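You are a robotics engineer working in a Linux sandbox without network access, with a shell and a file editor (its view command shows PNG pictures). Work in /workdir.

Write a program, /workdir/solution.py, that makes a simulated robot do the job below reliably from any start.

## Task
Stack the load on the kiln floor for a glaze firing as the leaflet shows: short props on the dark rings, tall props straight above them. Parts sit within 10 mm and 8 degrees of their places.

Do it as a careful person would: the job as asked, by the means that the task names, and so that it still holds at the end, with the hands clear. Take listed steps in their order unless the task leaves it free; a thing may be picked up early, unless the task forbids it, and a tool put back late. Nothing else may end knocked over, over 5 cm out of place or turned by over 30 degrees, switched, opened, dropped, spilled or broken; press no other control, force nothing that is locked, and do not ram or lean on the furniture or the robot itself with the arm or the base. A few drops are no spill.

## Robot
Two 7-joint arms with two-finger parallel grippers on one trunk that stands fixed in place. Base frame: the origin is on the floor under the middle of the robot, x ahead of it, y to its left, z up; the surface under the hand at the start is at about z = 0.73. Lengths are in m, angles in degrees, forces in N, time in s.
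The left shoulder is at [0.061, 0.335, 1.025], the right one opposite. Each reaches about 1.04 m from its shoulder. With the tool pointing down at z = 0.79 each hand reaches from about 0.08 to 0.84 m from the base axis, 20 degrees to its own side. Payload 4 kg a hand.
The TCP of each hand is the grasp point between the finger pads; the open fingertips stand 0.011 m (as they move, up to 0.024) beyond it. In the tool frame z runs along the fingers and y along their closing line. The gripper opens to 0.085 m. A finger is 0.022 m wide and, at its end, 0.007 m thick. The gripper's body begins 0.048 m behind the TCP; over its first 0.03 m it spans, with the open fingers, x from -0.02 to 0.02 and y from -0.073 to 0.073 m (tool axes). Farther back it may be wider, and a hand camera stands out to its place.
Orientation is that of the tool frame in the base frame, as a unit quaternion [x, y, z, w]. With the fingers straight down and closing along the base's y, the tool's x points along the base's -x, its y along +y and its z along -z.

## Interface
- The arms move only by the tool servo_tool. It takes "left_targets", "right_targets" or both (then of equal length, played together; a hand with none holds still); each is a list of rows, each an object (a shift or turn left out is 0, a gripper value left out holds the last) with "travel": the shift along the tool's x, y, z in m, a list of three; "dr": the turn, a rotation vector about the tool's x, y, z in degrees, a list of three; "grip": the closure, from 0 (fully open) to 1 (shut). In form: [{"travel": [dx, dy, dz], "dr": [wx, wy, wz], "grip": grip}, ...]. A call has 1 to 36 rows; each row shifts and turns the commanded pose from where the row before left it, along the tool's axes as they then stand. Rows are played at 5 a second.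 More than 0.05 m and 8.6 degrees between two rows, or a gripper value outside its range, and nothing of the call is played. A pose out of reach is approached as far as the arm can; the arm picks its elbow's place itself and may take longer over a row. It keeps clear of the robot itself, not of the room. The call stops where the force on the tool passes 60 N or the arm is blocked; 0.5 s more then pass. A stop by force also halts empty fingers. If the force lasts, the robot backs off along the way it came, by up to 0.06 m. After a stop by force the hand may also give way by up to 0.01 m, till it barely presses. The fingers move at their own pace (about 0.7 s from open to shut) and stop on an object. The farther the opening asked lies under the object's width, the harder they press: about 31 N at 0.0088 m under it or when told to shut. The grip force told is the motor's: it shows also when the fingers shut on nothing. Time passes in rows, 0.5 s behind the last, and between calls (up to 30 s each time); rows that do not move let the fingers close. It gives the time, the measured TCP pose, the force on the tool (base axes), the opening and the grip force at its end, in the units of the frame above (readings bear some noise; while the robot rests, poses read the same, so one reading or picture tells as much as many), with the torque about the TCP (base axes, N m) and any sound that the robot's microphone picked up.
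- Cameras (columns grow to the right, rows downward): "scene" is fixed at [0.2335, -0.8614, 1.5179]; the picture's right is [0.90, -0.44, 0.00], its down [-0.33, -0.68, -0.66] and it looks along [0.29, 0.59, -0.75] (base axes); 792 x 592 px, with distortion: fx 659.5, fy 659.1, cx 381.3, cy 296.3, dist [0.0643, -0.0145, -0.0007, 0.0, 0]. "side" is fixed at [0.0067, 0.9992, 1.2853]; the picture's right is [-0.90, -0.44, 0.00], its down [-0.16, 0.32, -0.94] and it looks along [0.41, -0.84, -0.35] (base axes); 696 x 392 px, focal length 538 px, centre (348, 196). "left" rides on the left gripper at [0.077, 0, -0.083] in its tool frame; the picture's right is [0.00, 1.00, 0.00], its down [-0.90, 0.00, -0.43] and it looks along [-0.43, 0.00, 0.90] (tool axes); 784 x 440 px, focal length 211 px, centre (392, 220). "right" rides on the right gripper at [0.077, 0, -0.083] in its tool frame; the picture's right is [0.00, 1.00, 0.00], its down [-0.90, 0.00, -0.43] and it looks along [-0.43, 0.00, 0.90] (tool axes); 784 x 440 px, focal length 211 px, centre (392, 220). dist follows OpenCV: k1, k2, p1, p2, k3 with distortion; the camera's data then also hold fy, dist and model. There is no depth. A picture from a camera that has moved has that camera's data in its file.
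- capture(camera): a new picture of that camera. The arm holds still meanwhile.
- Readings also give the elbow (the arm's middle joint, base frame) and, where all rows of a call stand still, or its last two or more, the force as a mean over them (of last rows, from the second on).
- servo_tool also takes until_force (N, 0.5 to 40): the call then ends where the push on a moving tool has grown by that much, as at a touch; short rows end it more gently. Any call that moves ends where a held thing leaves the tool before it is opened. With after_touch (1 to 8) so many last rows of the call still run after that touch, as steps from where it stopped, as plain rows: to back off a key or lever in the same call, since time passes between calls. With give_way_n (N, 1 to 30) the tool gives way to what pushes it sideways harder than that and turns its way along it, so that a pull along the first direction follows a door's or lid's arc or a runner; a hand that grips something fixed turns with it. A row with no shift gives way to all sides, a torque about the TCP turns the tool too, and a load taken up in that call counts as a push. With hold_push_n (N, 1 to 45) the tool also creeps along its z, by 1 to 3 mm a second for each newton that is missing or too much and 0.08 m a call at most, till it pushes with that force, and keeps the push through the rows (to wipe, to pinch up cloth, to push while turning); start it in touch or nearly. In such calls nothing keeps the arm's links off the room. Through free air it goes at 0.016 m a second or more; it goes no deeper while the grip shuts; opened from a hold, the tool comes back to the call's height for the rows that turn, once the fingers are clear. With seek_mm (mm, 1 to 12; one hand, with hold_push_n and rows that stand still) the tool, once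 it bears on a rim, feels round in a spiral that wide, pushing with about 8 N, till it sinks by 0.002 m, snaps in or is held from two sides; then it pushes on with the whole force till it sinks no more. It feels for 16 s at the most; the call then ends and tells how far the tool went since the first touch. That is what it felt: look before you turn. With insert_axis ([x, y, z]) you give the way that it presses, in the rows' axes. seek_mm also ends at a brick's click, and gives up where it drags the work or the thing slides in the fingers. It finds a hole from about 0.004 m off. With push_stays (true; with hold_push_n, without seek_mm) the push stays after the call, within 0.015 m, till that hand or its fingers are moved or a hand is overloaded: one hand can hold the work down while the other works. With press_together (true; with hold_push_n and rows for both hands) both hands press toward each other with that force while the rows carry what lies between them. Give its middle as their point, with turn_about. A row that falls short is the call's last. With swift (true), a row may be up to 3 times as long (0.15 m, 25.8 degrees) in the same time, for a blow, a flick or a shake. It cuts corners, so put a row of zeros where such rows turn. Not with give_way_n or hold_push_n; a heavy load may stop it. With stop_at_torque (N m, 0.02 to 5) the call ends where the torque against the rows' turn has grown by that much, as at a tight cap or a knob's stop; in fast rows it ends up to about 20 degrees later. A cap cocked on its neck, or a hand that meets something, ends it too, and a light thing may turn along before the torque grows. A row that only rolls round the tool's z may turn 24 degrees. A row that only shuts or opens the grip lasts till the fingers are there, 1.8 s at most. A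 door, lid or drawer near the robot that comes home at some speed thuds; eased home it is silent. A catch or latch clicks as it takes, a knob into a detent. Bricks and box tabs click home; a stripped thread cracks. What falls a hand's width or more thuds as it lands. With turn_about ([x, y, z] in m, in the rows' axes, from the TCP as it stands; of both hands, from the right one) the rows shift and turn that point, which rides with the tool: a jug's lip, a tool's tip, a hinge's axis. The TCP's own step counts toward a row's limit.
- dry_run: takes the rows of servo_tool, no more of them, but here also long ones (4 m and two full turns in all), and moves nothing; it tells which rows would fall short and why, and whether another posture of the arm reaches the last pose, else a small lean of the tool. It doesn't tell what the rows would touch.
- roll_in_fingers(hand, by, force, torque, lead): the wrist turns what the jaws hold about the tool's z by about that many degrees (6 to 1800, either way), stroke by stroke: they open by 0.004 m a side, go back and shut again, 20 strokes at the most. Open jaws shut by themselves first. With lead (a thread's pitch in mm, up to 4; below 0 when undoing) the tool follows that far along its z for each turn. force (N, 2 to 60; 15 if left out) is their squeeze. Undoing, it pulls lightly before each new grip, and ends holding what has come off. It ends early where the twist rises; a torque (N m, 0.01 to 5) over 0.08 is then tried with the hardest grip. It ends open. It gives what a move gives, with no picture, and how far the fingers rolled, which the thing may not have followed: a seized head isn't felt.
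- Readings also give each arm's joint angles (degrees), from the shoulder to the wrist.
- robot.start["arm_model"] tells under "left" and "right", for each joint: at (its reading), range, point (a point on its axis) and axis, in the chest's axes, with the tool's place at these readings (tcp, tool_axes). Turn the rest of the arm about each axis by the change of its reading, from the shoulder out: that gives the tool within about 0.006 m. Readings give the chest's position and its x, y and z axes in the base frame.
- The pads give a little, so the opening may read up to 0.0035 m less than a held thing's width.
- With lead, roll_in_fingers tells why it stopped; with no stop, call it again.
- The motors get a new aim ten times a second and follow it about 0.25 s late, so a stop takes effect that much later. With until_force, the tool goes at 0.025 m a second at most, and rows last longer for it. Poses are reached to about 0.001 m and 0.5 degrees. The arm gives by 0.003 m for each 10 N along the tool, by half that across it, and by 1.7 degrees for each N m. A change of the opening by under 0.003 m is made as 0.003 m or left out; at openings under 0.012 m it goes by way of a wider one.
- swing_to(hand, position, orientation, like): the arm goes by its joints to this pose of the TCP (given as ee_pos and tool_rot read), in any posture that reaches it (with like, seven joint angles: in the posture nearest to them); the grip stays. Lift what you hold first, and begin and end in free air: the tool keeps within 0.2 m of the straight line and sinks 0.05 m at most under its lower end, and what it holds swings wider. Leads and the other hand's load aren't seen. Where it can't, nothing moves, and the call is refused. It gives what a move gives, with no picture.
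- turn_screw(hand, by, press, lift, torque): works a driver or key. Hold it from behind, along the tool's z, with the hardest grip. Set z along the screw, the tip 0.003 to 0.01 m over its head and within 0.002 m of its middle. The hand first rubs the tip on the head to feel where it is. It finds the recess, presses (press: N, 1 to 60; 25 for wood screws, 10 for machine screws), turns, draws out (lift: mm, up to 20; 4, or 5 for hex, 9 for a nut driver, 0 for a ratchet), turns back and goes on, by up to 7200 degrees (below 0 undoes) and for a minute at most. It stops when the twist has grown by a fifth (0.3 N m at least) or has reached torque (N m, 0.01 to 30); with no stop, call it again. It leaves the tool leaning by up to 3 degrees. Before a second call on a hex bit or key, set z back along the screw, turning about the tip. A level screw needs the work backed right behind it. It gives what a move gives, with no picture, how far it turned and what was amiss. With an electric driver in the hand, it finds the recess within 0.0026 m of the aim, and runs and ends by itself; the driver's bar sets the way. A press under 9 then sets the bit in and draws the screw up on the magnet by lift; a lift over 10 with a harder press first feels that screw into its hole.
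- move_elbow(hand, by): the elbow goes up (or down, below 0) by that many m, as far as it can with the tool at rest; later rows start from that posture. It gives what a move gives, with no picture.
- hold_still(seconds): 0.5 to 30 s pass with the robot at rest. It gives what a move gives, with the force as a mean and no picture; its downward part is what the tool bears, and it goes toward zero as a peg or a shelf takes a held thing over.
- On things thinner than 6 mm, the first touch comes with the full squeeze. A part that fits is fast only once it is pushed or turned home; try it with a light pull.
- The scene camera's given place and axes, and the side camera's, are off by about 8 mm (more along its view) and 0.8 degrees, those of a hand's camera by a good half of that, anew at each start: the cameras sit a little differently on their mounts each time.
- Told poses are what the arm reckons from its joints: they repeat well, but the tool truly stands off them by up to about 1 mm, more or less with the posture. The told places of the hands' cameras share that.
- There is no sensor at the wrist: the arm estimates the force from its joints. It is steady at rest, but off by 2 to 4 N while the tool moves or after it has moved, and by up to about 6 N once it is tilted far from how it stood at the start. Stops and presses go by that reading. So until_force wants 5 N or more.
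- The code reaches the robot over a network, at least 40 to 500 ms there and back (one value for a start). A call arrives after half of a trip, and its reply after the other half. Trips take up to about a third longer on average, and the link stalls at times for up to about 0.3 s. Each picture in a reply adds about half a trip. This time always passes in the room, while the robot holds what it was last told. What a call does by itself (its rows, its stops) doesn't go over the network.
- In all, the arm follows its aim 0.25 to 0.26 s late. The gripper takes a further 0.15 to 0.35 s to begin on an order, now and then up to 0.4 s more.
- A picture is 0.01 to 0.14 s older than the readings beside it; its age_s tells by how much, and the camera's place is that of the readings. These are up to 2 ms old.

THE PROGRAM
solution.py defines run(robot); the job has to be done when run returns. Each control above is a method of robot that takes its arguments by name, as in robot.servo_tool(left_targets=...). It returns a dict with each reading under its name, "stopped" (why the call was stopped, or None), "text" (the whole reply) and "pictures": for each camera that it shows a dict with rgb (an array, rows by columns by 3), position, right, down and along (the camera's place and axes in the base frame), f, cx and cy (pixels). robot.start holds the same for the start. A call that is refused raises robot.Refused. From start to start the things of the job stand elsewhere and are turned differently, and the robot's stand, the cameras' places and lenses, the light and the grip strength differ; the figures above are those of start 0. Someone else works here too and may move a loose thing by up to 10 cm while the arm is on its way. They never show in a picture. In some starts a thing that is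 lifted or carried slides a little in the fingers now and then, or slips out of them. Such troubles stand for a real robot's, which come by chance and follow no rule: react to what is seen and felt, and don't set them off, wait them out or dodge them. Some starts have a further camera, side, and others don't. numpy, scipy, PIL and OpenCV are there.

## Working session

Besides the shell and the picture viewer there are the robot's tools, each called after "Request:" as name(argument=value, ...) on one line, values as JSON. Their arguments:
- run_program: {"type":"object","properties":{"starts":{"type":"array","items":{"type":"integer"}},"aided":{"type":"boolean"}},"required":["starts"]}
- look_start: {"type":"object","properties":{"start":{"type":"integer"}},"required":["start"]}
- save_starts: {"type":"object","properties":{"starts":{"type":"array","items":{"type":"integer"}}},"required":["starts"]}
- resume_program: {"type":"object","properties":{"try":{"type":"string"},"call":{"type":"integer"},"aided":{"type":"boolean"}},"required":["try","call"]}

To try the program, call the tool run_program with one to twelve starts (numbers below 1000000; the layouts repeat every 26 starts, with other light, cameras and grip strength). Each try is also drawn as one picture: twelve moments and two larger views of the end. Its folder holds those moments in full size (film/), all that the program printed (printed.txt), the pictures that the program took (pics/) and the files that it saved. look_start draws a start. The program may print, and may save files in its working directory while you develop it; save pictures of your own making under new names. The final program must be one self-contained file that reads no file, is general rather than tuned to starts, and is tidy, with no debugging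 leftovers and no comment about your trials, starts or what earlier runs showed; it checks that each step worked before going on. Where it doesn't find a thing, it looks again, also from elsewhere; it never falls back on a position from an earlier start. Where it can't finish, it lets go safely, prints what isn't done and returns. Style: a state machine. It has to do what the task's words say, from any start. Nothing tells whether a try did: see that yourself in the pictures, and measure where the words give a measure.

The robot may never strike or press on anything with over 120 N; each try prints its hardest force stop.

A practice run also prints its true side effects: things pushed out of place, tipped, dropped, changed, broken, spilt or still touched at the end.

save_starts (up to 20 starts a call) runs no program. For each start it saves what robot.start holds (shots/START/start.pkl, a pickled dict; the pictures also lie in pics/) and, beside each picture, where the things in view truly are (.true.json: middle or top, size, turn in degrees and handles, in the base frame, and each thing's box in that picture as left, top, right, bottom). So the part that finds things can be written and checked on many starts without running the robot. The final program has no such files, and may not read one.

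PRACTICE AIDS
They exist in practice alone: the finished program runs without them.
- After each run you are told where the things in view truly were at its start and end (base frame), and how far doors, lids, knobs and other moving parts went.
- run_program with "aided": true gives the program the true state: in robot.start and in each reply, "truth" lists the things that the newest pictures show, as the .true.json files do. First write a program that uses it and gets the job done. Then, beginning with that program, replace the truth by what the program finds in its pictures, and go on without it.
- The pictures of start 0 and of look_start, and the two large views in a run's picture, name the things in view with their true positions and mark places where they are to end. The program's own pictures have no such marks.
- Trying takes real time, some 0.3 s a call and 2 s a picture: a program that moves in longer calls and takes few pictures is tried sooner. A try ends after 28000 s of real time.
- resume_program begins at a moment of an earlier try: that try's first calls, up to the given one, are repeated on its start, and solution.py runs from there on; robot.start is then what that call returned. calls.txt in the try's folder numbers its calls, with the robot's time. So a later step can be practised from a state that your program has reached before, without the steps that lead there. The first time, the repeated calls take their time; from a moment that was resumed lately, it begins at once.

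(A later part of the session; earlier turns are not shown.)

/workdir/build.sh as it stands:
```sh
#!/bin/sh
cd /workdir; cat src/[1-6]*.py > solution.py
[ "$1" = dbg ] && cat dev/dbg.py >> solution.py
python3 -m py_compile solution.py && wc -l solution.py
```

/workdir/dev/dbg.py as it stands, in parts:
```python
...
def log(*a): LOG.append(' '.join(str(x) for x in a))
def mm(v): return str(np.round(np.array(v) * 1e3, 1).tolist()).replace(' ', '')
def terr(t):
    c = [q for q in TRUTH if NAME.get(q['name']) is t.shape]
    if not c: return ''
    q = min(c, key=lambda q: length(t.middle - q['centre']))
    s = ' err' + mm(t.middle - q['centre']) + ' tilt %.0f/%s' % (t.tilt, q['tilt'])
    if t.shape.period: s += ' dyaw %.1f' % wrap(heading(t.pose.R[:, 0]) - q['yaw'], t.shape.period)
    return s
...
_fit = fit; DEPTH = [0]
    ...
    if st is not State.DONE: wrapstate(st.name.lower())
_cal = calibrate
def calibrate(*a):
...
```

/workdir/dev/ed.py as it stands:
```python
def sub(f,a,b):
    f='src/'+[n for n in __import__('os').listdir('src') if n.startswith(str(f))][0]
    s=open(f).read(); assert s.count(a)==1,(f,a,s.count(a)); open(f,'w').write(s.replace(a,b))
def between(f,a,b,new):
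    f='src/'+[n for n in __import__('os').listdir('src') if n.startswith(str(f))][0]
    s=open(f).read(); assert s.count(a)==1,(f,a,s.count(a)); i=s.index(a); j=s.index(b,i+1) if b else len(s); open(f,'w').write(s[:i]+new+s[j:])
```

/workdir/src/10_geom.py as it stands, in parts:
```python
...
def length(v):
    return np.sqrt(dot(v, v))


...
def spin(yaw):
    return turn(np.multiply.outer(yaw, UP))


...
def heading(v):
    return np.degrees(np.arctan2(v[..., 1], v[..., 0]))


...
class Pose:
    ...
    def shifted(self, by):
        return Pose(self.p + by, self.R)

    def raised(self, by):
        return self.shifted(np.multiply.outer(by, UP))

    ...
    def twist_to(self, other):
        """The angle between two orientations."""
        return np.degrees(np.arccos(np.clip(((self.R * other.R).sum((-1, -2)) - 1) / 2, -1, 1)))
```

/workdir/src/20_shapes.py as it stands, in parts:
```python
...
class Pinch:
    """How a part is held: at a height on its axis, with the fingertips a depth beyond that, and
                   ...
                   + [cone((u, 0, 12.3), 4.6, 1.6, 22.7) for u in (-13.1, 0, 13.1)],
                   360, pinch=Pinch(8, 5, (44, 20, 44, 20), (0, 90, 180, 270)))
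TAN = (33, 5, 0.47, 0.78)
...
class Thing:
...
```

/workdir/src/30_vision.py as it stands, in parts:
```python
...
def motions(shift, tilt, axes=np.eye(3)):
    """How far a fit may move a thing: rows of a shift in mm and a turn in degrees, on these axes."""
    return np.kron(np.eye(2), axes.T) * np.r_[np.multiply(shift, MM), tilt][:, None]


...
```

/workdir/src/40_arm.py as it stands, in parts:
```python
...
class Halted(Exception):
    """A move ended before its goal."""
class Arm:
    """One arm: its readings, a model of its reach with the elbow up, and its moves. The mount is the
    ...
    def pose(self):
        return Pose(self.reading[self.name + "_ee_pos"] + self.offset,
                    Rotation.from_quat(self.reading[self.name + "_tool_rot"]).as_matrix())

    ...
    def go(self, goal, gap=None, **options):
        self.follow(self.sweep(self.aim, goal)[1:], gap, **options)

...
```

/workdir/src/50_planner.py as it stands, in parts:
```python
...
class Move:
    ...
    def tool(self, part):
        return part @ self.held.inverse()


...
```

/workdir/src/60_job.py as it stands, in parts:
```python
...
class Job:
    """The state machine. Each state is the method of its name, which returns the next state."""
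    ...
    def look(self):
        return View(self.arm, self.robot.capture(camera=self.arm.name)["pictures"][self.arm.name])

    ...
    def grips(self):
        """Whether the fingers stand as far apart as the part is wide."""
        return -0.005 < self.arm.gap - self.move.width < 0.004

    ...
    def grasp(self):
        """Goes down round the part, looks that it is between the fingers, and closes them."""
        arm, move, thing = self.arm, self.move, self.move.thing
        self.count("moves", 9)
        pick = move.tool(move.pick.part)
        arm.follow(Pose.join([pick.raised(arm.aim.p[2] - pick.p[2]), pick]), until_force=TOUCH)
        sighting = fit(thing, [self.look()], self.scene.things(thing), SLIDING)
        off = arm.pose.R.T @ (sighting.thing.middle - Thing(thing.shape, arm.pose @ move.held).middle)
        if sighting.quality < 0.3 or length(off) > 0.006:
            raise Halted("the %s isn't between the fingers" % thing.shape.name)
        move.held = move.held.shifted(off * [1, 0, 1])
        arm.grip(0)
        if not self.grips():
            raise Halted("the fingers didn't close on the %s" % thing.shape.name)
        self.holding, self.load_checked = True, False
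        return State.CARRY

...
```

View /workdir/view/a.png

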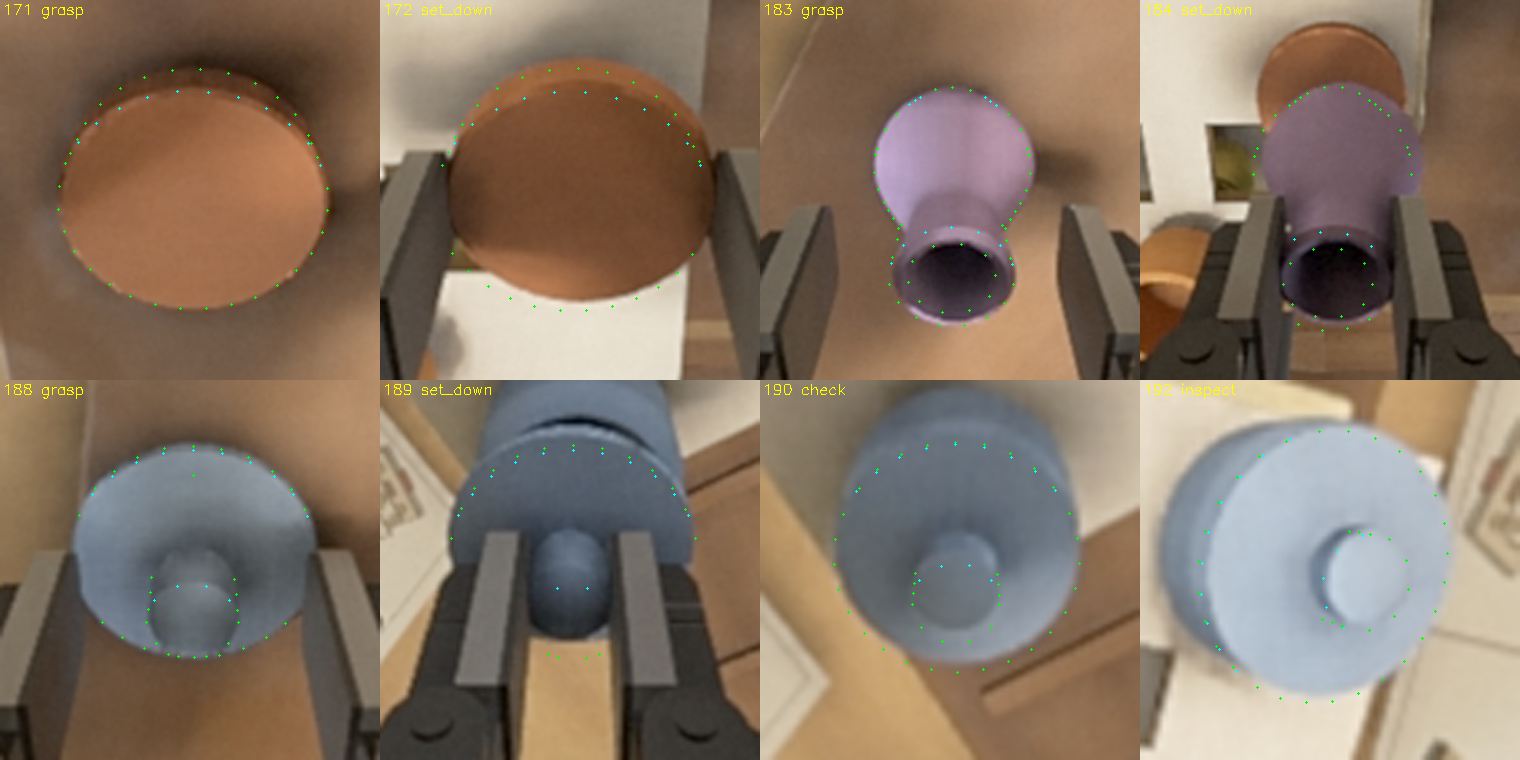

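```bash
cd /workdir && python3 - <<'EOF'
exec(open('dev/ed.py').read())
sub(20,'Pinch(8, 5, (44, 20, 44, 20), (0, 90, 180, 270))','Pinch(8, 5, (44, 44), (0, 180))')
between(60,'        off = arm.pose.R.T @','        self.holding, self.load_checked = True','''        if sighting.quality < 0.3 or length(sighting.thing.middle - thing.middle) > 0.006:
            raise Halted("the %s isn't between the fingers" % thing.shape.name)
        arm.grip(0)
        if not self.grips():
            raise Halted("the fingers didn't close on the %s" % thing.shape.name)
        off = (sighting.thing.middle - Thing(thing.shape, arm.pose @ move.held).middle) @ arm.pose.R
        move.held = move.held.shifted(off * [1, 0, 1])
''')
s=open('/workdir/dev/dbg.py').read()
s=s.replace("_cal = calibrate","""_grip = Arm.grip
def grip(self, gap):
    a = self.pose; _grip(self, gap); b = self.pose
    if J.move:
        m = J.move; want = m.tool(m.pick.part if gap == 0 else m.place.part)
        log('  grip %.0f off plan' % (gap * 1e3), mm((a.p - want.p) @ want.R), '%.1f' % a.twist_to(want), 'then', mm((b.p - a.p) @ a.R), '%.1f' % a.twist_to(b))
Arm.grip = grip
EXTRA = True
_carry = Job.carry
def carry(self):
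    if EXTRA:
        m = self.move
        for k in range(2):
            if k: self.arm.go(self.arm.aim.raised(.012))
            e = Thing(m.thing.shape, self.arm.pose @ m.held); s = _fit(e, [self.look()], [], motions((0, .5, 4), (0, 0, 0), spin(heading(self.arm.pose.R[:, 1]) - 90)), (8, 5, 3, 2, 1.5))
            log('      extra', k, '%.2f' % s.quality, mm(s.thing.middle - e.middle), terr(e))
    return _carry(self)
Job.carry = carry
_cal = calibrate""")
open('/workdir/dev/dbg.py','w').write(s)
EOF
OMP_NUM_THREADS=1 timeout 550 python3 dev/p1.py 1 3 2 4 6 8 9 11 13 15 16 20 | grep "cone\|no way\|VIA"; ./build.sh dbg
```

```text
  cone pack  tilt   0 r  cost 6.3+3.5 lean 0/0 open 24/16 ease 24/23/38 top 0.89 t 0.3 0.0
  cone pack  tilt   9 r  cost 7.0+3.6 lean 9/0 open 16/16 ease 33/29/28 top 0.89 t 0.7 0.0
  tumbler    tilt  87 r VIA cost 5.1+4.0 lean 33/30 open 24/24 ease 24/21/44 top 0.97 t 3.4 0.0
  cone pack  tilt   0 r  cost 5.2+3.9 lean 15/15 open 24/16 ease 47/31/39 top 0.89 t 0.6 0.0
  cone pack  tilt   0 r  cost 4.9+3.6 lean 0/0 open 24/16 ease 14/14/27 top 0.89 t 0.6 0.0
  tumbler    tilt  87 r VIA cost 4.4+1.4 lean 3/0 open 24/24 ease 7/15/47 top 0.96 t 12.8 0.0
  tumbler    tilt  88 r VIA cost 6.0+4.1 lean 32/30 open 24/24 ease 10/19/18 top 0.96 t 3.7 0.1
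  cone pack  tilt   0 r  cost 3.2+5.9 lean 0/0 open 24/24 ease 35/39/48 top 0.87 t 0.4 0.0
  cone pack  tilt   0 l  cost 3.7+4.4 lean 0/0 open 24/16 ease 15/23/39 top 0.89 t 0.5 0.0
  cone pack  tilt   0 r  cost 18.7+3.4 lean 0/0 open 16/16 ease 41/38/42 top 0.89 t 0.5 0.0
  cone pack  tilt   0 r  cost 5.8+3.5 lean 0/0 open 24/16 ease 44/43/40 top 0.89 t 0.4 0.0
  cone pack  tilt   0 r  cost 3.8+4.4 lean 0/0 open 24/16 ease 15/21/40 top 0.86 t 0.4 0.0
  short prop tilt  89 l VIA cost 9.9+1.5 lean 1/15 open 24/24 ease 19/29/40 top 0.82 t 8.2 0.0
  cone pack  tilt   0 r  cost 5.8+3.4 lean 0/0 open 24/16 ease 41/40/51 top 0.89 t 0.5 0.0
  cone pack  tilt   0 r  cost 5.9+3.8 lean 15/15 open 24/16 ease 36/41/49 top 0.89 t 0.5 0.0
  tumbler    tilt  86 r VIA cost 4.6+1.9 lean 4/15 open 24/24 ease 28/22/21 top 0.83 t 3.4 0.0
  cone pack  tilt   0 l  cost 7.2+3.7 lean 15/15 open 16/16 ease 12/15/50 top 0.88 t 0.5 0.0
1690 solution.py
```

Request:
run_program(starts=[3,4,13,15], aided=true)

```text
start 3: the program ran to its end; ended at 626 s after 331 calls; force stops 0; side effects: none; picture: runs/014_start3/film.png
truly, at the start (base frame, m): kiln floor middle [0.413, -0.05, 0.761], turned -90.0 degrees; short kiln prop middle [0.222, 0.233, 0.76], turned 0.0 degrees; short kiln prop middle [0.391, 0.391, 0.743], turned -2.0 degrees; short kiln prop middle [0.254, 0.172, 0.76], turned 73.0 degrees; vented kiln batt middle [0.455, 0.205, 0.751], turned -90.0 degrees; tall kiln prop middle [0.267, -0.298, 0.77], turned 98.0 degrees; tall kiln prop middle [0.24, -0.488, 0.743], turned 180.0 degrees; tall kiln prop middle [0.238, -0.347, 0.77], turned -24.0 degrees; vented kiln batt middle [0.455, -0.305, 0.751], turned -90.0 degrees; salt dish middle [0.309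, 0.33, 0.752], turned -116.0 degrees; small tumbler middle [0.333, -0.352, 0.764], turned -9.0 degrees; salt dish middle [0.33, 0.225, 0.752], turned -90.0 degrees; small tumbler middle [0.43, -0.496, 0.749], turned -5.0 degrees; cone pack middle [0.25, 0.12, 0.756], turned -90.0 degrees; egg cup middle [0.319, -0.293, 0.76], turned -170.0 degrees; little jar middle [0.331, 0.158, 0.76], turned 0.0 degrees
truly, at the end (base frame, m): kiln floor middle [0.413, -0.05, 0.761], turned -90.0 degrees; short kiln prop middle [0.373, -0.115, 0.805], turned -176.0 degrees; short kiln prop middle [0.468, -0.049, 0.805], turned 79.0 degrees; short kiln prop middle [0.376, 0.014, 0.805], turned -3.0 degrees; vented kiln batt middle [0.421, -0.05, 0.83], turned -90.0 degrees; tall kiln prop middle [0.375, 0.017, 0.866], turned 112.0 degrees; tall kiln prop middle [0.467, -0.05, 0.866], turned 27.0 degrees; tall kiln prop middle [0.374, -0.116, 0.866], turned -41.0 degrees; vented kiln batt middle [0.455, -0.305, 0.751], turned -90.0 degrees; salt dish middle [0.447, -0.107, 0.797], turned -56.0 degrees; small tumbler middle [0.45, 0.006, 0.86], turned -69.0 degrees; salt dish middle [0.448, 0.008, 0.797], turned -75.0 degrees; small tumbler middle [0.43, -0.496, 0.749], turned -5.0 degrees; cone pack middle [0.379, -0.05, 0.801], turned -90.0 degrees; egg cup middle [0.378, -0.05, 0.856], turned -21.0 degrees; little jar middle [0.331, 0.158, 0.76], turned 0.0 degrees
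Can't go on: no way to get the tumbler into its place
Not done: step 6 tumbler, step 7 batt, step 8 cup, step 8 disc, step 8 jar, step 9 vase, step 9 lid
t 626 calls 331 pics 129 real 463 cpu 41

start 4: the program ran to its end; ended at 731 s after 316 calls; force stops 0; side effects: none; picture: runs/014_start4/film.png
truly, at the start (base frame, m): kiln floor middle [0.413, -0.05, 0.761], turned -90.0 degrees; short kiln prop middle [0.229, 0.315, 0.76], turned -104.0 degrees; short kiln prop middle [0.24, 0.265, 0.76], turned 42.0 degrees; short kiln prop middle [0.25, 0.19, 0.76], turned -90.0 degrees; vented kiln batt middle [0.455, 0.205, 0.751], turned -90.0 degrees; tall kiln prop middle [0.353, -0.318, 0.77], turned -115.0 degrees; tall kiln prop middle [0.258, -0.448, 0.77], turned 62.0 degrees; tall kiln prop middle [0.264, -0.348, 0.77], turned -123.0 degrees; vented kiln batt middle [0.455, -0.305, 0.751], turned -90.0 degrees; salt dish middle [0.389, 0.359, 0.749], turned -15.0 degrees; small tumbler middle [0.362, -0.502, 0.749], turned 4.0 degrees; salt dish middle [0.329, 0.242, 0.752], turned 72.0 degrees; small tumbler middle [0.405, -0.494, 0.749], turned 173.0 degrees; cone pack middle [0.238, 0.112, 0.756], turned -47.0 degrees; egg cup middle [0.24, -0.287, 0.76], turned -151.0 degrees; little jar middle [0.33, 0.14, 0.76], turned -90.0 degrees
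truly, at the end (base frame, m): kiln floor middle [0.413, -0.05, 0.761], turned -90.0 degrees; short kiln prop middle [0.471, -0.066, 0.805], turned 104.0 degrees; short kiln prop middle [0.374, -0.116, 0.805], turned -62.0 degrees; short kiln prop middle [0.357, -0.048, 0.805], turned 172.0 degrees; vented kiln batt middle [0.432, 0.073, 0.783], turned -88.0 degrees; tall kiln prop middle [0.353, -0.318, 0.77], turned -115.0 degrees; tall kiln prop middle [0.258, -0.448, 0.77], turned 61.0 degrees; tall kiln prop middle [0.264, -0.348, 0.77], turned -123.0 degrees; vented kiln batt middle [0.455, -0.305, 0.751], turned -90.0 degrees; salt dish middle [0.449, -0.106, 0.797], turned -60.0 degrees; small tumbler middle [0.362, -0.502, 0.749], turned 4.0 degrees; salt dish middle [0.454, -0.034, 0.797], turned 120.0 degrees; small tumbler middle [0.405, -0.494, 0.749], turned 173.0 degrees; cone pack middle [0.381, -0.077, 0.801], turned -69.0 degrees; egg cup middle [0.24, -0.287, 0.76], turned -151.0 degrees; little jar middle [0.33, 0.14, 0.76], turned -90.0 degrees
Halted in CARRY: stopped in row 12 (left hand): the held thing left the tool; the commanded pose is now the measured one
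Can't go on: too many tries at finding batt
Not done: step 2 short prop, step 2 short prop, step 3 cone pack, step 3 salt dish, step 4 batt, step 5 tall prop, step 5 tall prop, step 5 tall prop, step 6 egg cup, step 6 tumbler, step 6 tumbler, step 7 batt, step 8 cup, step 8 disc, step 8 jar, step 9 vase, step 9 lid
t 731 calls 316 pics 134 real 524 cpu 44

start 13: the program ran to its end; ended at 571 s after 304 calls; force stops 0; side effects: none; picture: runs/014_start13/film.png
truly, at the start (base frame, m): kiln floor middle [0.463, 0.05, 0.761], turned -90.0 degrees; short kiln prop middle [0.438, 0.479, 0.743], turned -180.0 degrees; short kiln prop middle [0.382, 0.449, 0.76], turned 42.0 degrees; short kiln prop middle [0.282, 0.292, 0.76], turned 176.0 degrees; vented kiln batt middle [0.505, 0.305, 0.751], turned -90.0 degrees; tall kiln prop middle [0.528, -0.392, 0.761], turned -5.0 degrees; tall kiln prop middle [0.439, -0.325, 0.77], turned -27.0 degrees; tall kiln prop middle [0.641, -0.223, 0.743], turned -94.0 degrees; vented kiln batt middle [0.505, -0.205, 0.751], turned -90.0 degrees; salt dish middle [0.318, 0.412, 0.752], turned 180.0 degrees; small tumbler middle [0.422, -0.417, 0.755], turned 3.0 degrees; salt dish middle [0.38, 0.325, 0.752], turned -90.0 degrees; small tumbler middle [0.34, -0.199, 0.764], turned 52.0 degrees; cone pack middle [0.269, -0.007, 0.756], turned -151.0 degrees; egg cup middle [0.342, -0.312, 0.76], turned -21.0 degrees; little jar middle [0.38, 0.24, 0.76], turned -90.0 degrees
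truly, at the end (base frame, m): kiln floor middle [0.463, 0.05, 0.761], turned -90.0 degrees; short kiln prop middle [0.518, 0.051, 0.805], turned 19.0 degrees; short kiln prop middle [0.424, -0.018, 0.805], turned -92.0 degrees; short kiln prop middle [0.424, 0.116, 0.805], turned 84.0 degrees; vented kiln batt middle [0.505, 0.305, 0.751], turned -90.0 degrees; tall kiln prop middle [0.527, -0.392, 0.761], turned -6.0 degrees; tall kiln prop middle [0.425, 0.116, 0.866], turned -119.0 degrees; tall kiln prop middle [0.423, -0.018, 0.866], turned 72.0 degrees; vented kiln batt middle [0.471, 0.05, 0.83], turned -90.0 degrees; salt dish middle [0.499, -0.007, 0.797], turned -135.0 degrees; small tumbler middle [0.422, -0.417, 0.755], turned 3.0 degrees; salt dish middle [0.499, 0.108, 0.797], turned 165.0 degrees; small tumbler middle [0.34, -0.199, 0.764], turned 52.0 degrees; cone pack middle [0.428, 0.05, 0.801], turned -90.0 degrees; egg cup middle [0.342, -0.312, 0.76], turned -21.0 degrees; little jar middle [0.38, 0.24, 0.76], turned -90.0 degrees
Halted in CARRY: the left arm fell short
Halted in RECOVER: the left arm fell short
Halted in RECOVER: the left arm fell short
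Halted in RECOVER: the left arm fell short
Halted in RECOVER: the left arm fell short
Halted in RECOVER: the left arm fell short
Halted in RECOVER: the left arm fell short
Halted in RECOVER: the left arm fell short
Halted in RECOVER: the left arm fell short
Halted in RECOVER: the left arm fell short
Halted in RECOVER: the left arm fell short
Can't go on: too many tries at getting past a halt
Not done: step 5 tall prop, step 6 egg cup, step 6 tumbler, step 6 tumbler, step 7 batt, step 8 cup, step 8 disc, step 8 jar, step 9 vase, step 9 lid
t 571 calls 304 pics 115 real 413 cpu 39

start 15: the program ran to its end; ended at 543 s after 276 calls; force stops 0; side effects: none; picture: runs/014_start15/film.png
truly, at the start (base frame, m): kiln floor middle [0.566, 0.051, 0.761], turned -90.0 degrees; short kiln prop middle [0.371, 0.341, 0.76], turned -20.0 degrees; short kiln prop middle [0.465, 0.477, 0.743], turned -2.0 degrees; short kiln prop middle [0.586, 0.187, 0.76], turned 91.0 degrees; vented kiln batt middle [0.606, 0.307, 0.751], turned -90.0 degrees; tall kiln prop middle [0.391, -0.285, 0.77], turned 139.0 degrees; tall kiln prop middle [0.539, -0.34, 0.77], turned -89.0 degrees; tall kiln prop middle [0.578, -0.431, 0.761], turned 54.0 degrees; vented kiln batt middle [0.61, -0.203, 0.751], turned -90.0 degrees; salt dish middle [0.503, 0.46, 0.749], turned 125.0 degrees; small tumbler middle [0.597, -0.338, 0.764], turned 62.0 degrees; salt dish middle [0.36, 0.417, 0.752], turned 119.0 degrees; small tumbler middle [0.424, -0.344, 0.764], turned -70.0 degrees; cone pack middle [0.401, 0.22, 0.756], turned -90.0 degrees; egg cup middle [0.484, -0.154, 0.76], turned -90.0 degrees; little jar middle [0.481, 0.241, 0.76], turned -90.0 degrees
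truly, at the end (base frame, m): kiln floor middle [0.566, 0.051, 0.761], turned -90.0 degrees; short kiln prop middle [0.527, -0.016, 0.805], turned -123.0 degrees; short kiln prop middle [0.62, 0.051, 0.805], turned -146.0 degrees; short kiln prop middle [0.526, 0.116, 0.805], turned 2.0 degrees; vented kiln batt middle [0.573, 0.05, 0.83], turned -89.0 degrees; tall kiln prop middle [0.526, 0.116, 0.866], turned 80.0 degrees; tall kiln prop middle [0.526, -0.016, 0.866], turned -102.0 degrees; tall kiln prop middle [0.578, -0.431, 0.761], turned 54.0 degrees; vented kiln batt middle [0.61, -0.203, 0.751], turned -90.0 degrees; salt dish middle [0.601, 0.11, 0.797], turned -86.0 degrees; small tumbler middle [0.597, -0.338, 0.764], turned 62.0 degrees; salt dish middle [0.6, -0.007, 0.797], turned -30.0 degrees; small tumbler middle [0.424, -0.344, 0.764], turned -70.0 degrees; cone pack middle [0.532, 0.05, 0.801], turned -89.0 degrees; egg cup middle [0.484, -0.154, 0.76], turned -90.0 degrees; little jar middle [0.488, 0.318, 0.76], turned -90.0 degrees
Can't go on: no way to get the tall prop into its place
Not done: step 5 tall prop, step 6 egg cup, step 6 tumbler, step 6 tumbler, step 7 batt, step 8 cup, step 8 disc, step 8 jar, step 9 vase, step 9 lid
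t 543 calls 276 pics 109 real 399 cpu 47
```

```bash
cd /workdir; ls; ls runs | tail -8; cat build.sh; wc -l src/*; cat src/10_geom.py src/40_arm.py
```

```text
__pycache__
build.sh
dev
pics
runs
shots
solution.py
src
start0
view
012_start6
012_start8
012_start9
013_start0
014_start13
014_start15
014_start3
014_start4
#!/bin/sh
cd /workdir; cat src/[1-6]*.py > solution.py
[ "$1" = dbg ] && cat dev/dbg.py >> solution.py
python3 -m py_compile solution.py && wc -l solution.py
  133 src/10_geom.py
  211 src/20_shapes.py
  239 src/30_vision.py
  185 src/35_scene.py
  130 src/40_arm.py
  202 src/50_planner.py
  496 src/60_job.py
 1596 total
"""Stacks a kiln load for a glaze firing, as the leaflet shows.

The hand cameras are calibrated on the kiln floor, and every part is found by fitting its outline
to pictures from several sides. A state machine then takes the leaflet's steps in their order.
Lengths are in metres and angles in degrees, but for the tables of sizes, which are in millimetres.
"""
import contextlib
import itertools
from collections import Counter
from dataclasses import dataclass
from enum import Enum, auto

import cv2
import numpy as np
from scipy.spatial import cKDTree
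from scipy.spatial.transform import Rotation

MM = 1e-3
UP = np.array([0.0, 0.0, 1.0])
FLAT = np.array([1.0, 1.0, 0.0])
HAND_DOWN = np.diag([-1.0, 1.0, -1.0])
CAMERA_IN_TOOL = np.array([0.077, 0.0, -0.083])
FULL_GAP = 0.085
AROUND = np.arange(0.0, 360, 15)


# ---------------------------------------------------------------------------------------------
# Geometry
# ---------------------------------------------------------------------------------------------

def dot(a, b):
    return np.einsum("...i,...i->...", a, b)


def length(v):
    return np.sqrt(dot(v, v))


def unit(v):
    return v / np.maximum(length(v), 1e-12)[..., None]


def turn(vector):
    """Rotation matrix of a rotation vector in degrees."""
    return Rotation.from_rotvec(vector, degrees=True).as_matrix()


def turn_vector(R):
    return Rotation.from_matrix(R).as_rotvec(degrees=True)


def spin(yaw):
    return turn(np.multiply.outer(yaw, UP))


def angle(a, b):
    return np.degrees(np.arctan2(length(np.cross(a, b)), dot(a, b)))


def angle_about(a, b, axis):
    return np.degrees(np.arctan2(dot(np.cross(a, b), axis), dot(a, b)))


def tipping(a, b):
    """Rotation vector of the least turn that takes direction a to b."""
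    return unit(np.cross(a, b)) * angle(a, b)[..., None]


def heading(v):
    return np.degrees(np.arctan2(v[..., 1], v[..., 0]))


def wrap(a, period=360.0):
    return (a + period / 2) % period - period / 2


def tool_axes(yaw, lean=(0.0, 0.0, 0.0)):
    """The tool pointing down, turned about the vertical, then leant by a rotation vector."""
    return turn(lean) @ spin(yaw) @ HAND_DOWN


class Pose:
    """A rigid pose, or an array of them."""

    def __init__(self, p, R=np.eye(3)):
        p, R = np.asarray(p, float), np.asarray(R, float)
        count = np.broadcast_shapes(p.shape[:-1], R.shape[:-2])
        self.p, self.R = np.broadcast_to(p, count + (3,)), np.broadcast_to(R, count + (3, 3))

    def __matmul__(self, other):
        return Pose(self.p + dot(self.R, other.p[..., None, :]), self.R @ other.R)

    def __getitem__(self, index):
        return Pose(self.p[index], self.R[index])

    def __len__(self):
        return len(self.p)

    def __bool__(self):
        return True

    @staticmethod
    def join(poses):
        return Pose(np.concatenate([q.p.reshape(-1, 3) for q in poses]),
                    np.concatenate([q.R.reshape(-1, 3, 3) for q in poses]))

    @property
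    def axis(self):
        return self.R[..., 2]

    def inverse(self):
        back = np.swapaxes(self.R, -1, -2)
        return Pose(-dot(back, self.p[..., None, :]), back)

    def outer(self, points):
        """Own coordinates to base coordinates."""
        return points @ np.swapaxes(self.R, -1, -2) + self.p[..., None, :]

    def inner(self, points):
        return (points - self.p[..., None, :]) @ self.R

    def shifted(self, by):
        return Pose(self.p + by, self.R)

    def raised(self, by):
        return self.shifted(np.multiply.outer(by, UP))

    def spun(self, yaw):
        return self @ Pose(np.zeros(3), spin(yaw))

    def twist_to(self, other):
        """The angle between two orientations."""
        return np.degrees(np.arccos(np.clip(((self.R * other.R).sum((-1, -2)) - 1) / 2, -1, 1)))


# ---------------------------------------------------------------------------------------------
# The arms
# ---------------------------------------------------------------------------------------------

class Halted(Exception):
    """A move ended before its goal."""


class Arm:
    """One arm: its readings, a model of its reach with the elbow up, and its moves. The mount is the
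    error of its camera's told place; the offset makes it agree with the other arm at the kiln."""

    def __init__(self, robot, name):
        self.robot, self.name, self.reading = robot, name, robot.start
        model = robot.start["arm_model"][name]
        joints = np.array(model["point"] + [model["tcp"]]) + robot.start["chest position"]
        self.shoulder = joints[1]
        self.upper, self.fore, self.hand = length(joints[[3, 5, 7]] - joints[[1, 3, 5]])
        self.side = -np.sign(model["axis"][0][2])
        self.mount, self.offset = np.zeros(6), np.zeros(3)
        self.aim = self.pose

    @property
    def pose(self):
        return Pose(self.reading[self.name + "_ee_pos"] + self.offset,
                    Rotation.from_quat(self.reading[self.name + "_tool_rot"]).as_matrix())

    @property
    def gap(self):
        return self.reading[self.name + "_finger_gap"]

    @property
    def joints(self):
        return np.array(self.reading[self.name + "_joint angles"])

    def posture(self, pose):
        """Joint angles, wrist and elbow for these tool poses, with the elbow at its highest."""
        wrist = pose.p - self.hand * pose.axis
        span = wrist - self.shoulder
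        far, a, b = length(span), self.upper, self.fore
        outward = unit(span * FLAT)
        lift = angle(span, UP) - np.degrees(np.arccos(np.clip((a * a + far * far - b * b) / (2 * a * far), -1, 1)))
        bend = np.degrees(np.arccos(np.clip((far * far - a * a - b * b) / (2 * a * b), -1, 1)))
        rise = np.radians(lift)[..., None]
        elbow = self.shoulder + a * (np.sin(rise) * outward + np.cos(rise) * UP)
        fore = unit(wrist - elbow)
        hinge = unit(np.cross(fore, pose.axis))
        joints = [-self.side * heading(span), lift, 0 * lift, bend,
                  self.side * angle_about(np.cross(UP, outward), hinge, fore), angle(fore, pose.axis),
                  self.side * angle_about(hinge, -pose.R[..., 1], pose.axis)]
        return np.stack(joints, -1), wrist, elbow

    def ease(self, pose):
        """Degrees left before a joint's end, a stretched arm or a straight wrist."""
        q = self.posture(pose)[0]
        return np.min([130 - np.abs(q[..., 0]), q[..., 3] - 14, 144 - q[..., 3], 120 - np.abs(q[..., 4]),
                       q[..., 5] - 10, 114 - q[..., 5], 168 - np.abs(q[..., 6])], 0)

    def sweep(self, start, goal):
        """Poses along a straight line, turning the way round that keeps the last joint in range."""
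        ends = Pose.join([start, goal])
        lean = tipping(-UP, ends.axis)
        yaw = heading((turn(-lean) @ ends.R @ HAND_DOWN)[..., 0])
        q = self.posture(ends)[0]
        if length(start.p - self.aim.p) < 0.002 and start.twist_to(self.aim) < 1:
            q[0] = self.joints
        by_joints = -self.side * np.diff(q[:, 0] + q[:, 6])[0]
        swing = by_joints + wrap(yaw[1] - yaw[0] - by_joints)
        steps = int(max(length(goal.p - start.p) / 0.025, (abs(swing) + length(lean[1] - lean[0])) / 7.5)) + 1
        t = np.linspace(0, 1, steps + 1)
        return Pose(start.p + np.outer(t, goal.p - start.p),
                    tool_axes(yaw[0] + swing * t, lean[0] + np.outer(t, lean[1] - lean[0])))

    def rows(self, path):
        """The path as rows for the robot, each from the one before."""
        path = Pose.join([self.aim, path])
        steps = path[:-1].inverse() @ path[1:]
        return [{"travel": p.tolist(), "dr": w.tolist()} for p, w in zip(steps.p, turn_vector(steps.R))]

    def reaches(self, path):
        """Asks the robot whether the arm can follow this path from where it is."""
        keep = np.unique(np.linspace(0, len(path) - 1, 36).round().astype(int))
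        try:
            reply = self.robot.dry_run(**{self.name + "_targets": self.rows(path[keep])})
        except self.robot.Refused:
            return False
        return "fall short" not in reply["text"]

    def follow(self, path, gap=None, **options):
        """Plays a path and lets the arm come to rest. Raises Halted if it doesn't get to the end."""
        rows = []
        for row in self.rows(path):
            parts = int(max(length(np.array(row["travel"])) / 0.035, length(np.array(row["dr"])) / 8.2)) + 1
            rows += [{key: [x / parts for x in value] for key, value in row.items()} for _ in range(parts)]
        if gap is not None:
            rows[0]["grip"] = float(np.clip(1 - gap / FULL_GAP, 0, 1))
        rows += [{}, {}]
        for first in range(0, len(rows), 36):
            self.reading = self.robot.servo_tool(**{self.name + "_targets": rows[first:first + 36]}, **options)
            if self.reading["stopped"] or "out of reach" in self.reading["text"]:
                break
        goal, now = Pose.join([path])[-1], self.pose
        if self.reading["stopped"] or length(now.p - goal.p) > 0.006 or now.twist_to(goal) > 3:
            self.aim = now
            raise Halted(self.reading["stopped"] or "the %s arm fell short" % self.name)
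        self.aim = Pose((goal.p + now.p) / 2, goal.R @ turn(turn_vector(goal.R.T @ now.R) / 2))

    def go(self, goal, gap=None, **options):
        self.follow(self.sweep(self.aim, goal)[1:], gap, **options)

    def grip(self, gap):
        """Moves the fingers to this opening; 0 squeezes."""
        closure = float(np.clip(1 - gap / FULL_GAP, 0, 1))
        self.reading = self.robot.servo_tool(**{self.name + "_targets": [{"grip": closure}, {}]})

    def cramped(self):
        """Whether the posture has drifted far from elbow-up."""
        return abs(self.joints[2]) > 50 or self.joints[5] < 5 or abs(self.joints[4]) > 120

    def swing(self, goal):
        """Goes by the joints to this pose with the elbow up. Wants free air all round."""
        try:
            self.reading = self.robot.swing_to(
                hand=self.name, position=goal.p.tolist(), like=self.posture(goal)[0].tolist(),
                orientation=Rotation.from_matrix(goal.R).as_quat().tolist())
        except self.robot.Refused as why:
            raise Halted(str(why))
        self.aim = self.pose
```

```bash
cd /workdir; cat src/50_planner.py
```

```text
# ---------------------------------------------------------------------------------------------
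# Planning
# ---------------------------------------------------------------------------------------------

SET_DOWN_GAP = 0.0015
TRAVEL_ROOM = 0.022
PITCHES = (0, 15, 28, 38, 45, 52, 60, 75, 90, 120, 135)


def hand(gap):
    return np.vstack(hand_parts(gap))


def loaded_hand(width, shape, held):
    """The spheres of a hand with a part in it."""
    points = held.outer(np.vstack([shape.hull, shape.edges[::2, 0]]))
    return np.vstack([hand(width), np.c_[points, np.full(len(points), 0.003)]])


def level_spin(pose):
    """The spin of a part about its own axis that makes its y level."""
    return heading(pose.R[2]) if angle(pose.axis, UP) > 3 else 0.0


def holds(shape, tilt, pitches):
    """Ways to pinch a tilted or upright part: the pinched point with the tool's axes, in the part's
    frame, the depth of the fingertips beyond it, and the width. A pitch is the angle between the
    fingers and the part's axis. A lying part may also be taken by its two ends."""
    pinch = shape.pinch
    point = UP * pinch.height * MM if tilt < 115 else shape.middle
    for pitch in sorted({sign * pitch for pitch in pitches for sign in (1, -1)}):
        if abs(abs(pitch) - tilt) <= (30 if tilt < 10 else 62):
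            for direction, width in zip(pinch.directions or (0,), pinch.widths):
                yield Pose(point, spin(direction - 90.0) @ turn([0, pitch, 0]) @ HAND_DOWN), pinch.depth * MM, width * MM
    if abs(tilt - 90) < 15 and 90 in pitches and not shape.period:
        for sign in (1, -1):
            yield Pose(shape.middle, np.array([[0, 0, 1], [sign, 0, 0], [0, sign, 0]])), 0.007, shape.height


def calibration_poses(arm, point):
    """Tool poses that look at a point from four sides, each leant as little as the arm's reach allows."""
    outward = unit((point - arm.shoulder) * FLAT)
    for bearing, lean, distance in ((50, 0, 0.21), (130, 28, 0.26), (230, -28, 0.26), (290, 0, 0.29)):
        leans = outward * lean * arm.side + np.outer([0, 8, -8, 16, -16, 24, 32], np.cross(outward, UP))
        axes = tool_axes(heading(outward) + bearing * arm.side, leans)
        tools = Pose(point - axes @ (distance * np.array([-0.12, 0, 0.993]) + CAMERA_IN_TOOL), axes)
        yield tools[np.argmax(np.minimum(arm.ease(tools), 8))]


@dataclass
class Stance:
    """The hand round a part, with the part's pose and the opening that the fingers have there."""
    cost: float
    part: Pose = None
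    opening: float = 0.0


@dataclass
class Move:
    """A way to take a part from one stance to another; held is its pose in the tool's frame."""
    arm: Arm
    thing: Thing
    held: Pose
    width: float
    pick: Stance
    place: Stance = None

    @property
    def cost(self):
        return self.pick.cost + self.place.cost

    def tool(self, part):
        return part @ self.held.inverse()


class Planner:
    """Chooses grasps, viewpoints and routes that the arms reach and that keep clear of things."""

    def __init__(self, scene, arms):
        self.scene, self.arms, self.working, self.failures = scene, arms, None, []

    def strain(self, arm, tools):
        """A cost for poses near the limits of the arm's reach, far on the other side, or like one that
        has failed, and for a change of arm."""
        ease = np.minimum(arm.ease(tools), arm.ease(tools.raised(0.08)))
        cost = np.where(ease > 0, 4 * np.exp(-np.abs(ease) / 10) + 6 * np.exp(-np.abs(ease) / 3), np.inf)
        cost += 8 * np.maximum(-arm.side * tools.p[..., 1] - 0.1, 0) + 0.6 * (arm is not self.working)
        for failed_arm, pose in self.failures:
            if failed_arm is arm:
                cost += 8 * (length(tools.p - pose.p) < 0.04) * np.exp(-(tools.twist_to(pose) / 35) ** 2)
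        return cost

    def stance(self, arm, thing, parts, held, width):
        """The best of these poses of a part, which all fill the same space, for a hand that comes from above."""
        tools = parts @ held.inverse()
        lean, roll = angle(tools.axis, -UP), angle(tools.R[..., 1], UP) - 90
        cost = self.strain(arm, tools) + lean / 30 + (lean / 50) ** 2 + (roll / 10) ** 2
        usable = np.isfinite(cost) & (lean < 66) & (np.abs(roll) < 20)
        best = Stance(np.inf)
        if usable.any():
            parts, cost, way = parts[usable], cost[usable], tools[usable].raised([[0], [0.02], [0.045]])
            shut = hand(width)[hand(width)[:, 2] > fingertip(width) - 0.005]
            for opening in np.minimum(width + np.array([0.024, 0.016, 0.01]), FULL_GAP):
                own = self.scene.room(way[:, :1], hand(opening), [Thing(thing.shape, parts[0])]).min()
                other = self.scene.room(way, np.vstack([hand(opening), shut]), self.scene.things(thing)).min(0)
                risk = 15 * np.exp(-own / 0.003) + 30 * np.exp(-other / 0.0035)
                total = np.where(np.minimum(own, other) > 0.001, cost + risk, np.inf)
                if total.min() < best.cost:
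                    best = Stance(total.min(), parts[np.argmin(total)], opening)
        return best

    def picks(self, thing, pose=None, pitches=PITCHES):
        """Ways to take hold of a part where it is, or in another pose; the best first."""
        shape, found = thing.shape, []
        there = Thing(shape, pose or thing.pose)
        for end, arm in itertools.product([there.pose, there.reversed()][:1 + (shape.reversible and there.tilt > 45)], self.arms):
            parts = end.spun([0.0] if shape.period else AROUND + level_spin(end))
            for tool, depth, width in holds(shape, angle(end.axis, UP), pitches):
                for share in (1.0, 0.6, 0.3):
                    held = tool.shifted(tool.axis * (share * depth - fingertip(width))).inverse()
                    pick = self.stance(arm, thing, parts, held, width)
                    pick.cost += 4 * (1 - share)
                    if np.isfinite(pick.cost):
                        found.append(Move(arm, thing, held, width, pick))
                    if pick.cost < 4:
                        break
        return sorted(found, key=lambda move: move.pick.cost)

    def placing(self, move, goal, any_turn=False):
        """The best stance for setting a held part down at a goal."""
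        period = move.thing.shape.period
        spins = np.arange(0.0, 360, period) if period and not any_turn else AROUND + level_spin(goal)
        return self.stance(move.arm, move.thing, goal.raised(SET_DOWN_GAP).spun(spins), move.held, move.width)

    def best_move(self, picks, goals, any_turn=False):
        """The best way to one of some goals, or None."""
        best = None
        for pick, goal in itertools.product(picks, goals):
            if best and pick.pick.cost + 1 > best.cost:
                break
            move = Move(pick.arm, pick.thing, pick.held, pick.width, pick.pick, self.placing(pick, goal, any_turn))
            if move.cost < (best.cost if best else np.inf):
                best = move
        return best

    def free_spots(self, thing):
        """A few roomy, level places to set a part down."""
        scene, shape = self.scene, thing.shape
        places = grid(scene.board.pose.p, (0.14, 0.6), 0.015)
        places[:, 2] = scene.ground(places, [thing])
        rims = places[:, None] + (shape.radius + 0.005) * spin(AROUND[::2])[..., 0]
        level = (np.abs(scene.ground(rims, [thing]) - places[:, 2:]) < 0.001).all(1)
        known = (scene.board.distance(places) < 0.001) | (length(places - thing.middle) < 0.05)
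        places = places[level & known & (places[:, 2] < scene.board.top + 0.001)]
        room = np.min([other.distance(places + UP * 0.015) for other in scene.things(thing, scene.table, scene.board)], 0)
        worth = np.minimum(room - shape.radius, 0.06) - 0.08 * length(places - scene.floor.pose.p)
        worth[room < shape.radius + 0.012] = -np.inf
        spots = []
        while len(spots) < 4 and np.isfinite(worth.max(initial=-np.inf)):
            spots.append(Pose(places[np.argmax(worth)]))
            worth[length(places - spots[-1].p) < 0.08] = -np.inf
        return spots

    def aside(self, thing, picks):
        """The best move of a part to a free spot, or None. It is to stand there; failing that, to
        lie so that it can be stood up next."""
        spots = self.free_spots(thing)
        move = self.best_move(picks, spots, any_turn=True)
        if thing.tilt < 45 or (move and move.cost < 20):
            return move
        lying = Pose([-thing.shape.height / 2, 0, thing.shape.hull[:, 0].max()], turn([0, 90, 0]))
        goals = [spot.spun(yaw) @ lying for spot in spots for yaw in AROUND[::3]]
        goals.sort(key=lambda goal: min((pick.pick.cost for pick in self.picks(thing, goal, (52,))), default=np.inf))
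        other = self.best_move(picks, goals[:5], any_turn=True)
        return other if other and (not move or other.cost + 8 < move.cost) else move

    def route(self, arm, start, goal, spheres, without=()):
        """A path up from a start, over whatever is in the way, and down to a goal."""
        line = arm.sweep(start, goal)
        bow = np.outer(np.sin(np.linspace(0, np.pi, len(line))), [1, 0, 0])
        line = max((line.shifted(bow * out) for out in (0, 0.05, 0.1, 0.15)), key=lambda path: min(arm.ease(path).min(), 12))
        levels = min(start.p[2], goal.p[2]) + np.arange(0, 0.4, 0.012)
        tight = self.scene.room(line.raised(levels[:, None] - line.p[:, 2]), spheres, self.scene.things(*without)) < TRAVEL_ROOM
        need = np.where(tight, levels[:, None] + 0.012, levels[0]).max(0)
        need = np.pad(need, 1, "edge")
        need = np.max([need[:-2], need[1:-1], need[2:]], 0)
        need[[0, -1]] = np.maximum(need[[0, -1]], [start.p[2], goal.p[2]])
        heights = np.minimum(np.maximum.accumulate(need), np.maximum.accumulate(need[::-1])[::-1])
        over = line.raised(heights - line.p[:, 2])
        return Pose.join([over[0], over, over[-1], goal])

    def viewpoint(self, arm, point, bearing, distance):
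        """The cost and the pose of a hand that looks at a point from a bearing, as seen from the shoulder."""
        outward = unit((point - arm.shoulder) * FLAT)
        lean, back = (a.ravel() for a in np.meshgrid([0, -12, 12, -24, 24, -36], distance + np.array([0, 0.04, 0.08, 0.14])))
        axes = tool_axes(heading(outward) + bearing * arm.side, np.outer(lean, np.cross(UP, outward)))
        tools = Pose(point - back[:, None] * axes[..., 2], axes)
        cost = self.strain(arm, tools) + (lean / 25) ** 2 + (back - distance) / 0.04
        cost[self.scene.room(tools, hand(FULL_GAP), self.scene.things()) < AMPLE_ROOM] = np.inf
        return cost.min(), tools[np.argmin(cost)]
```

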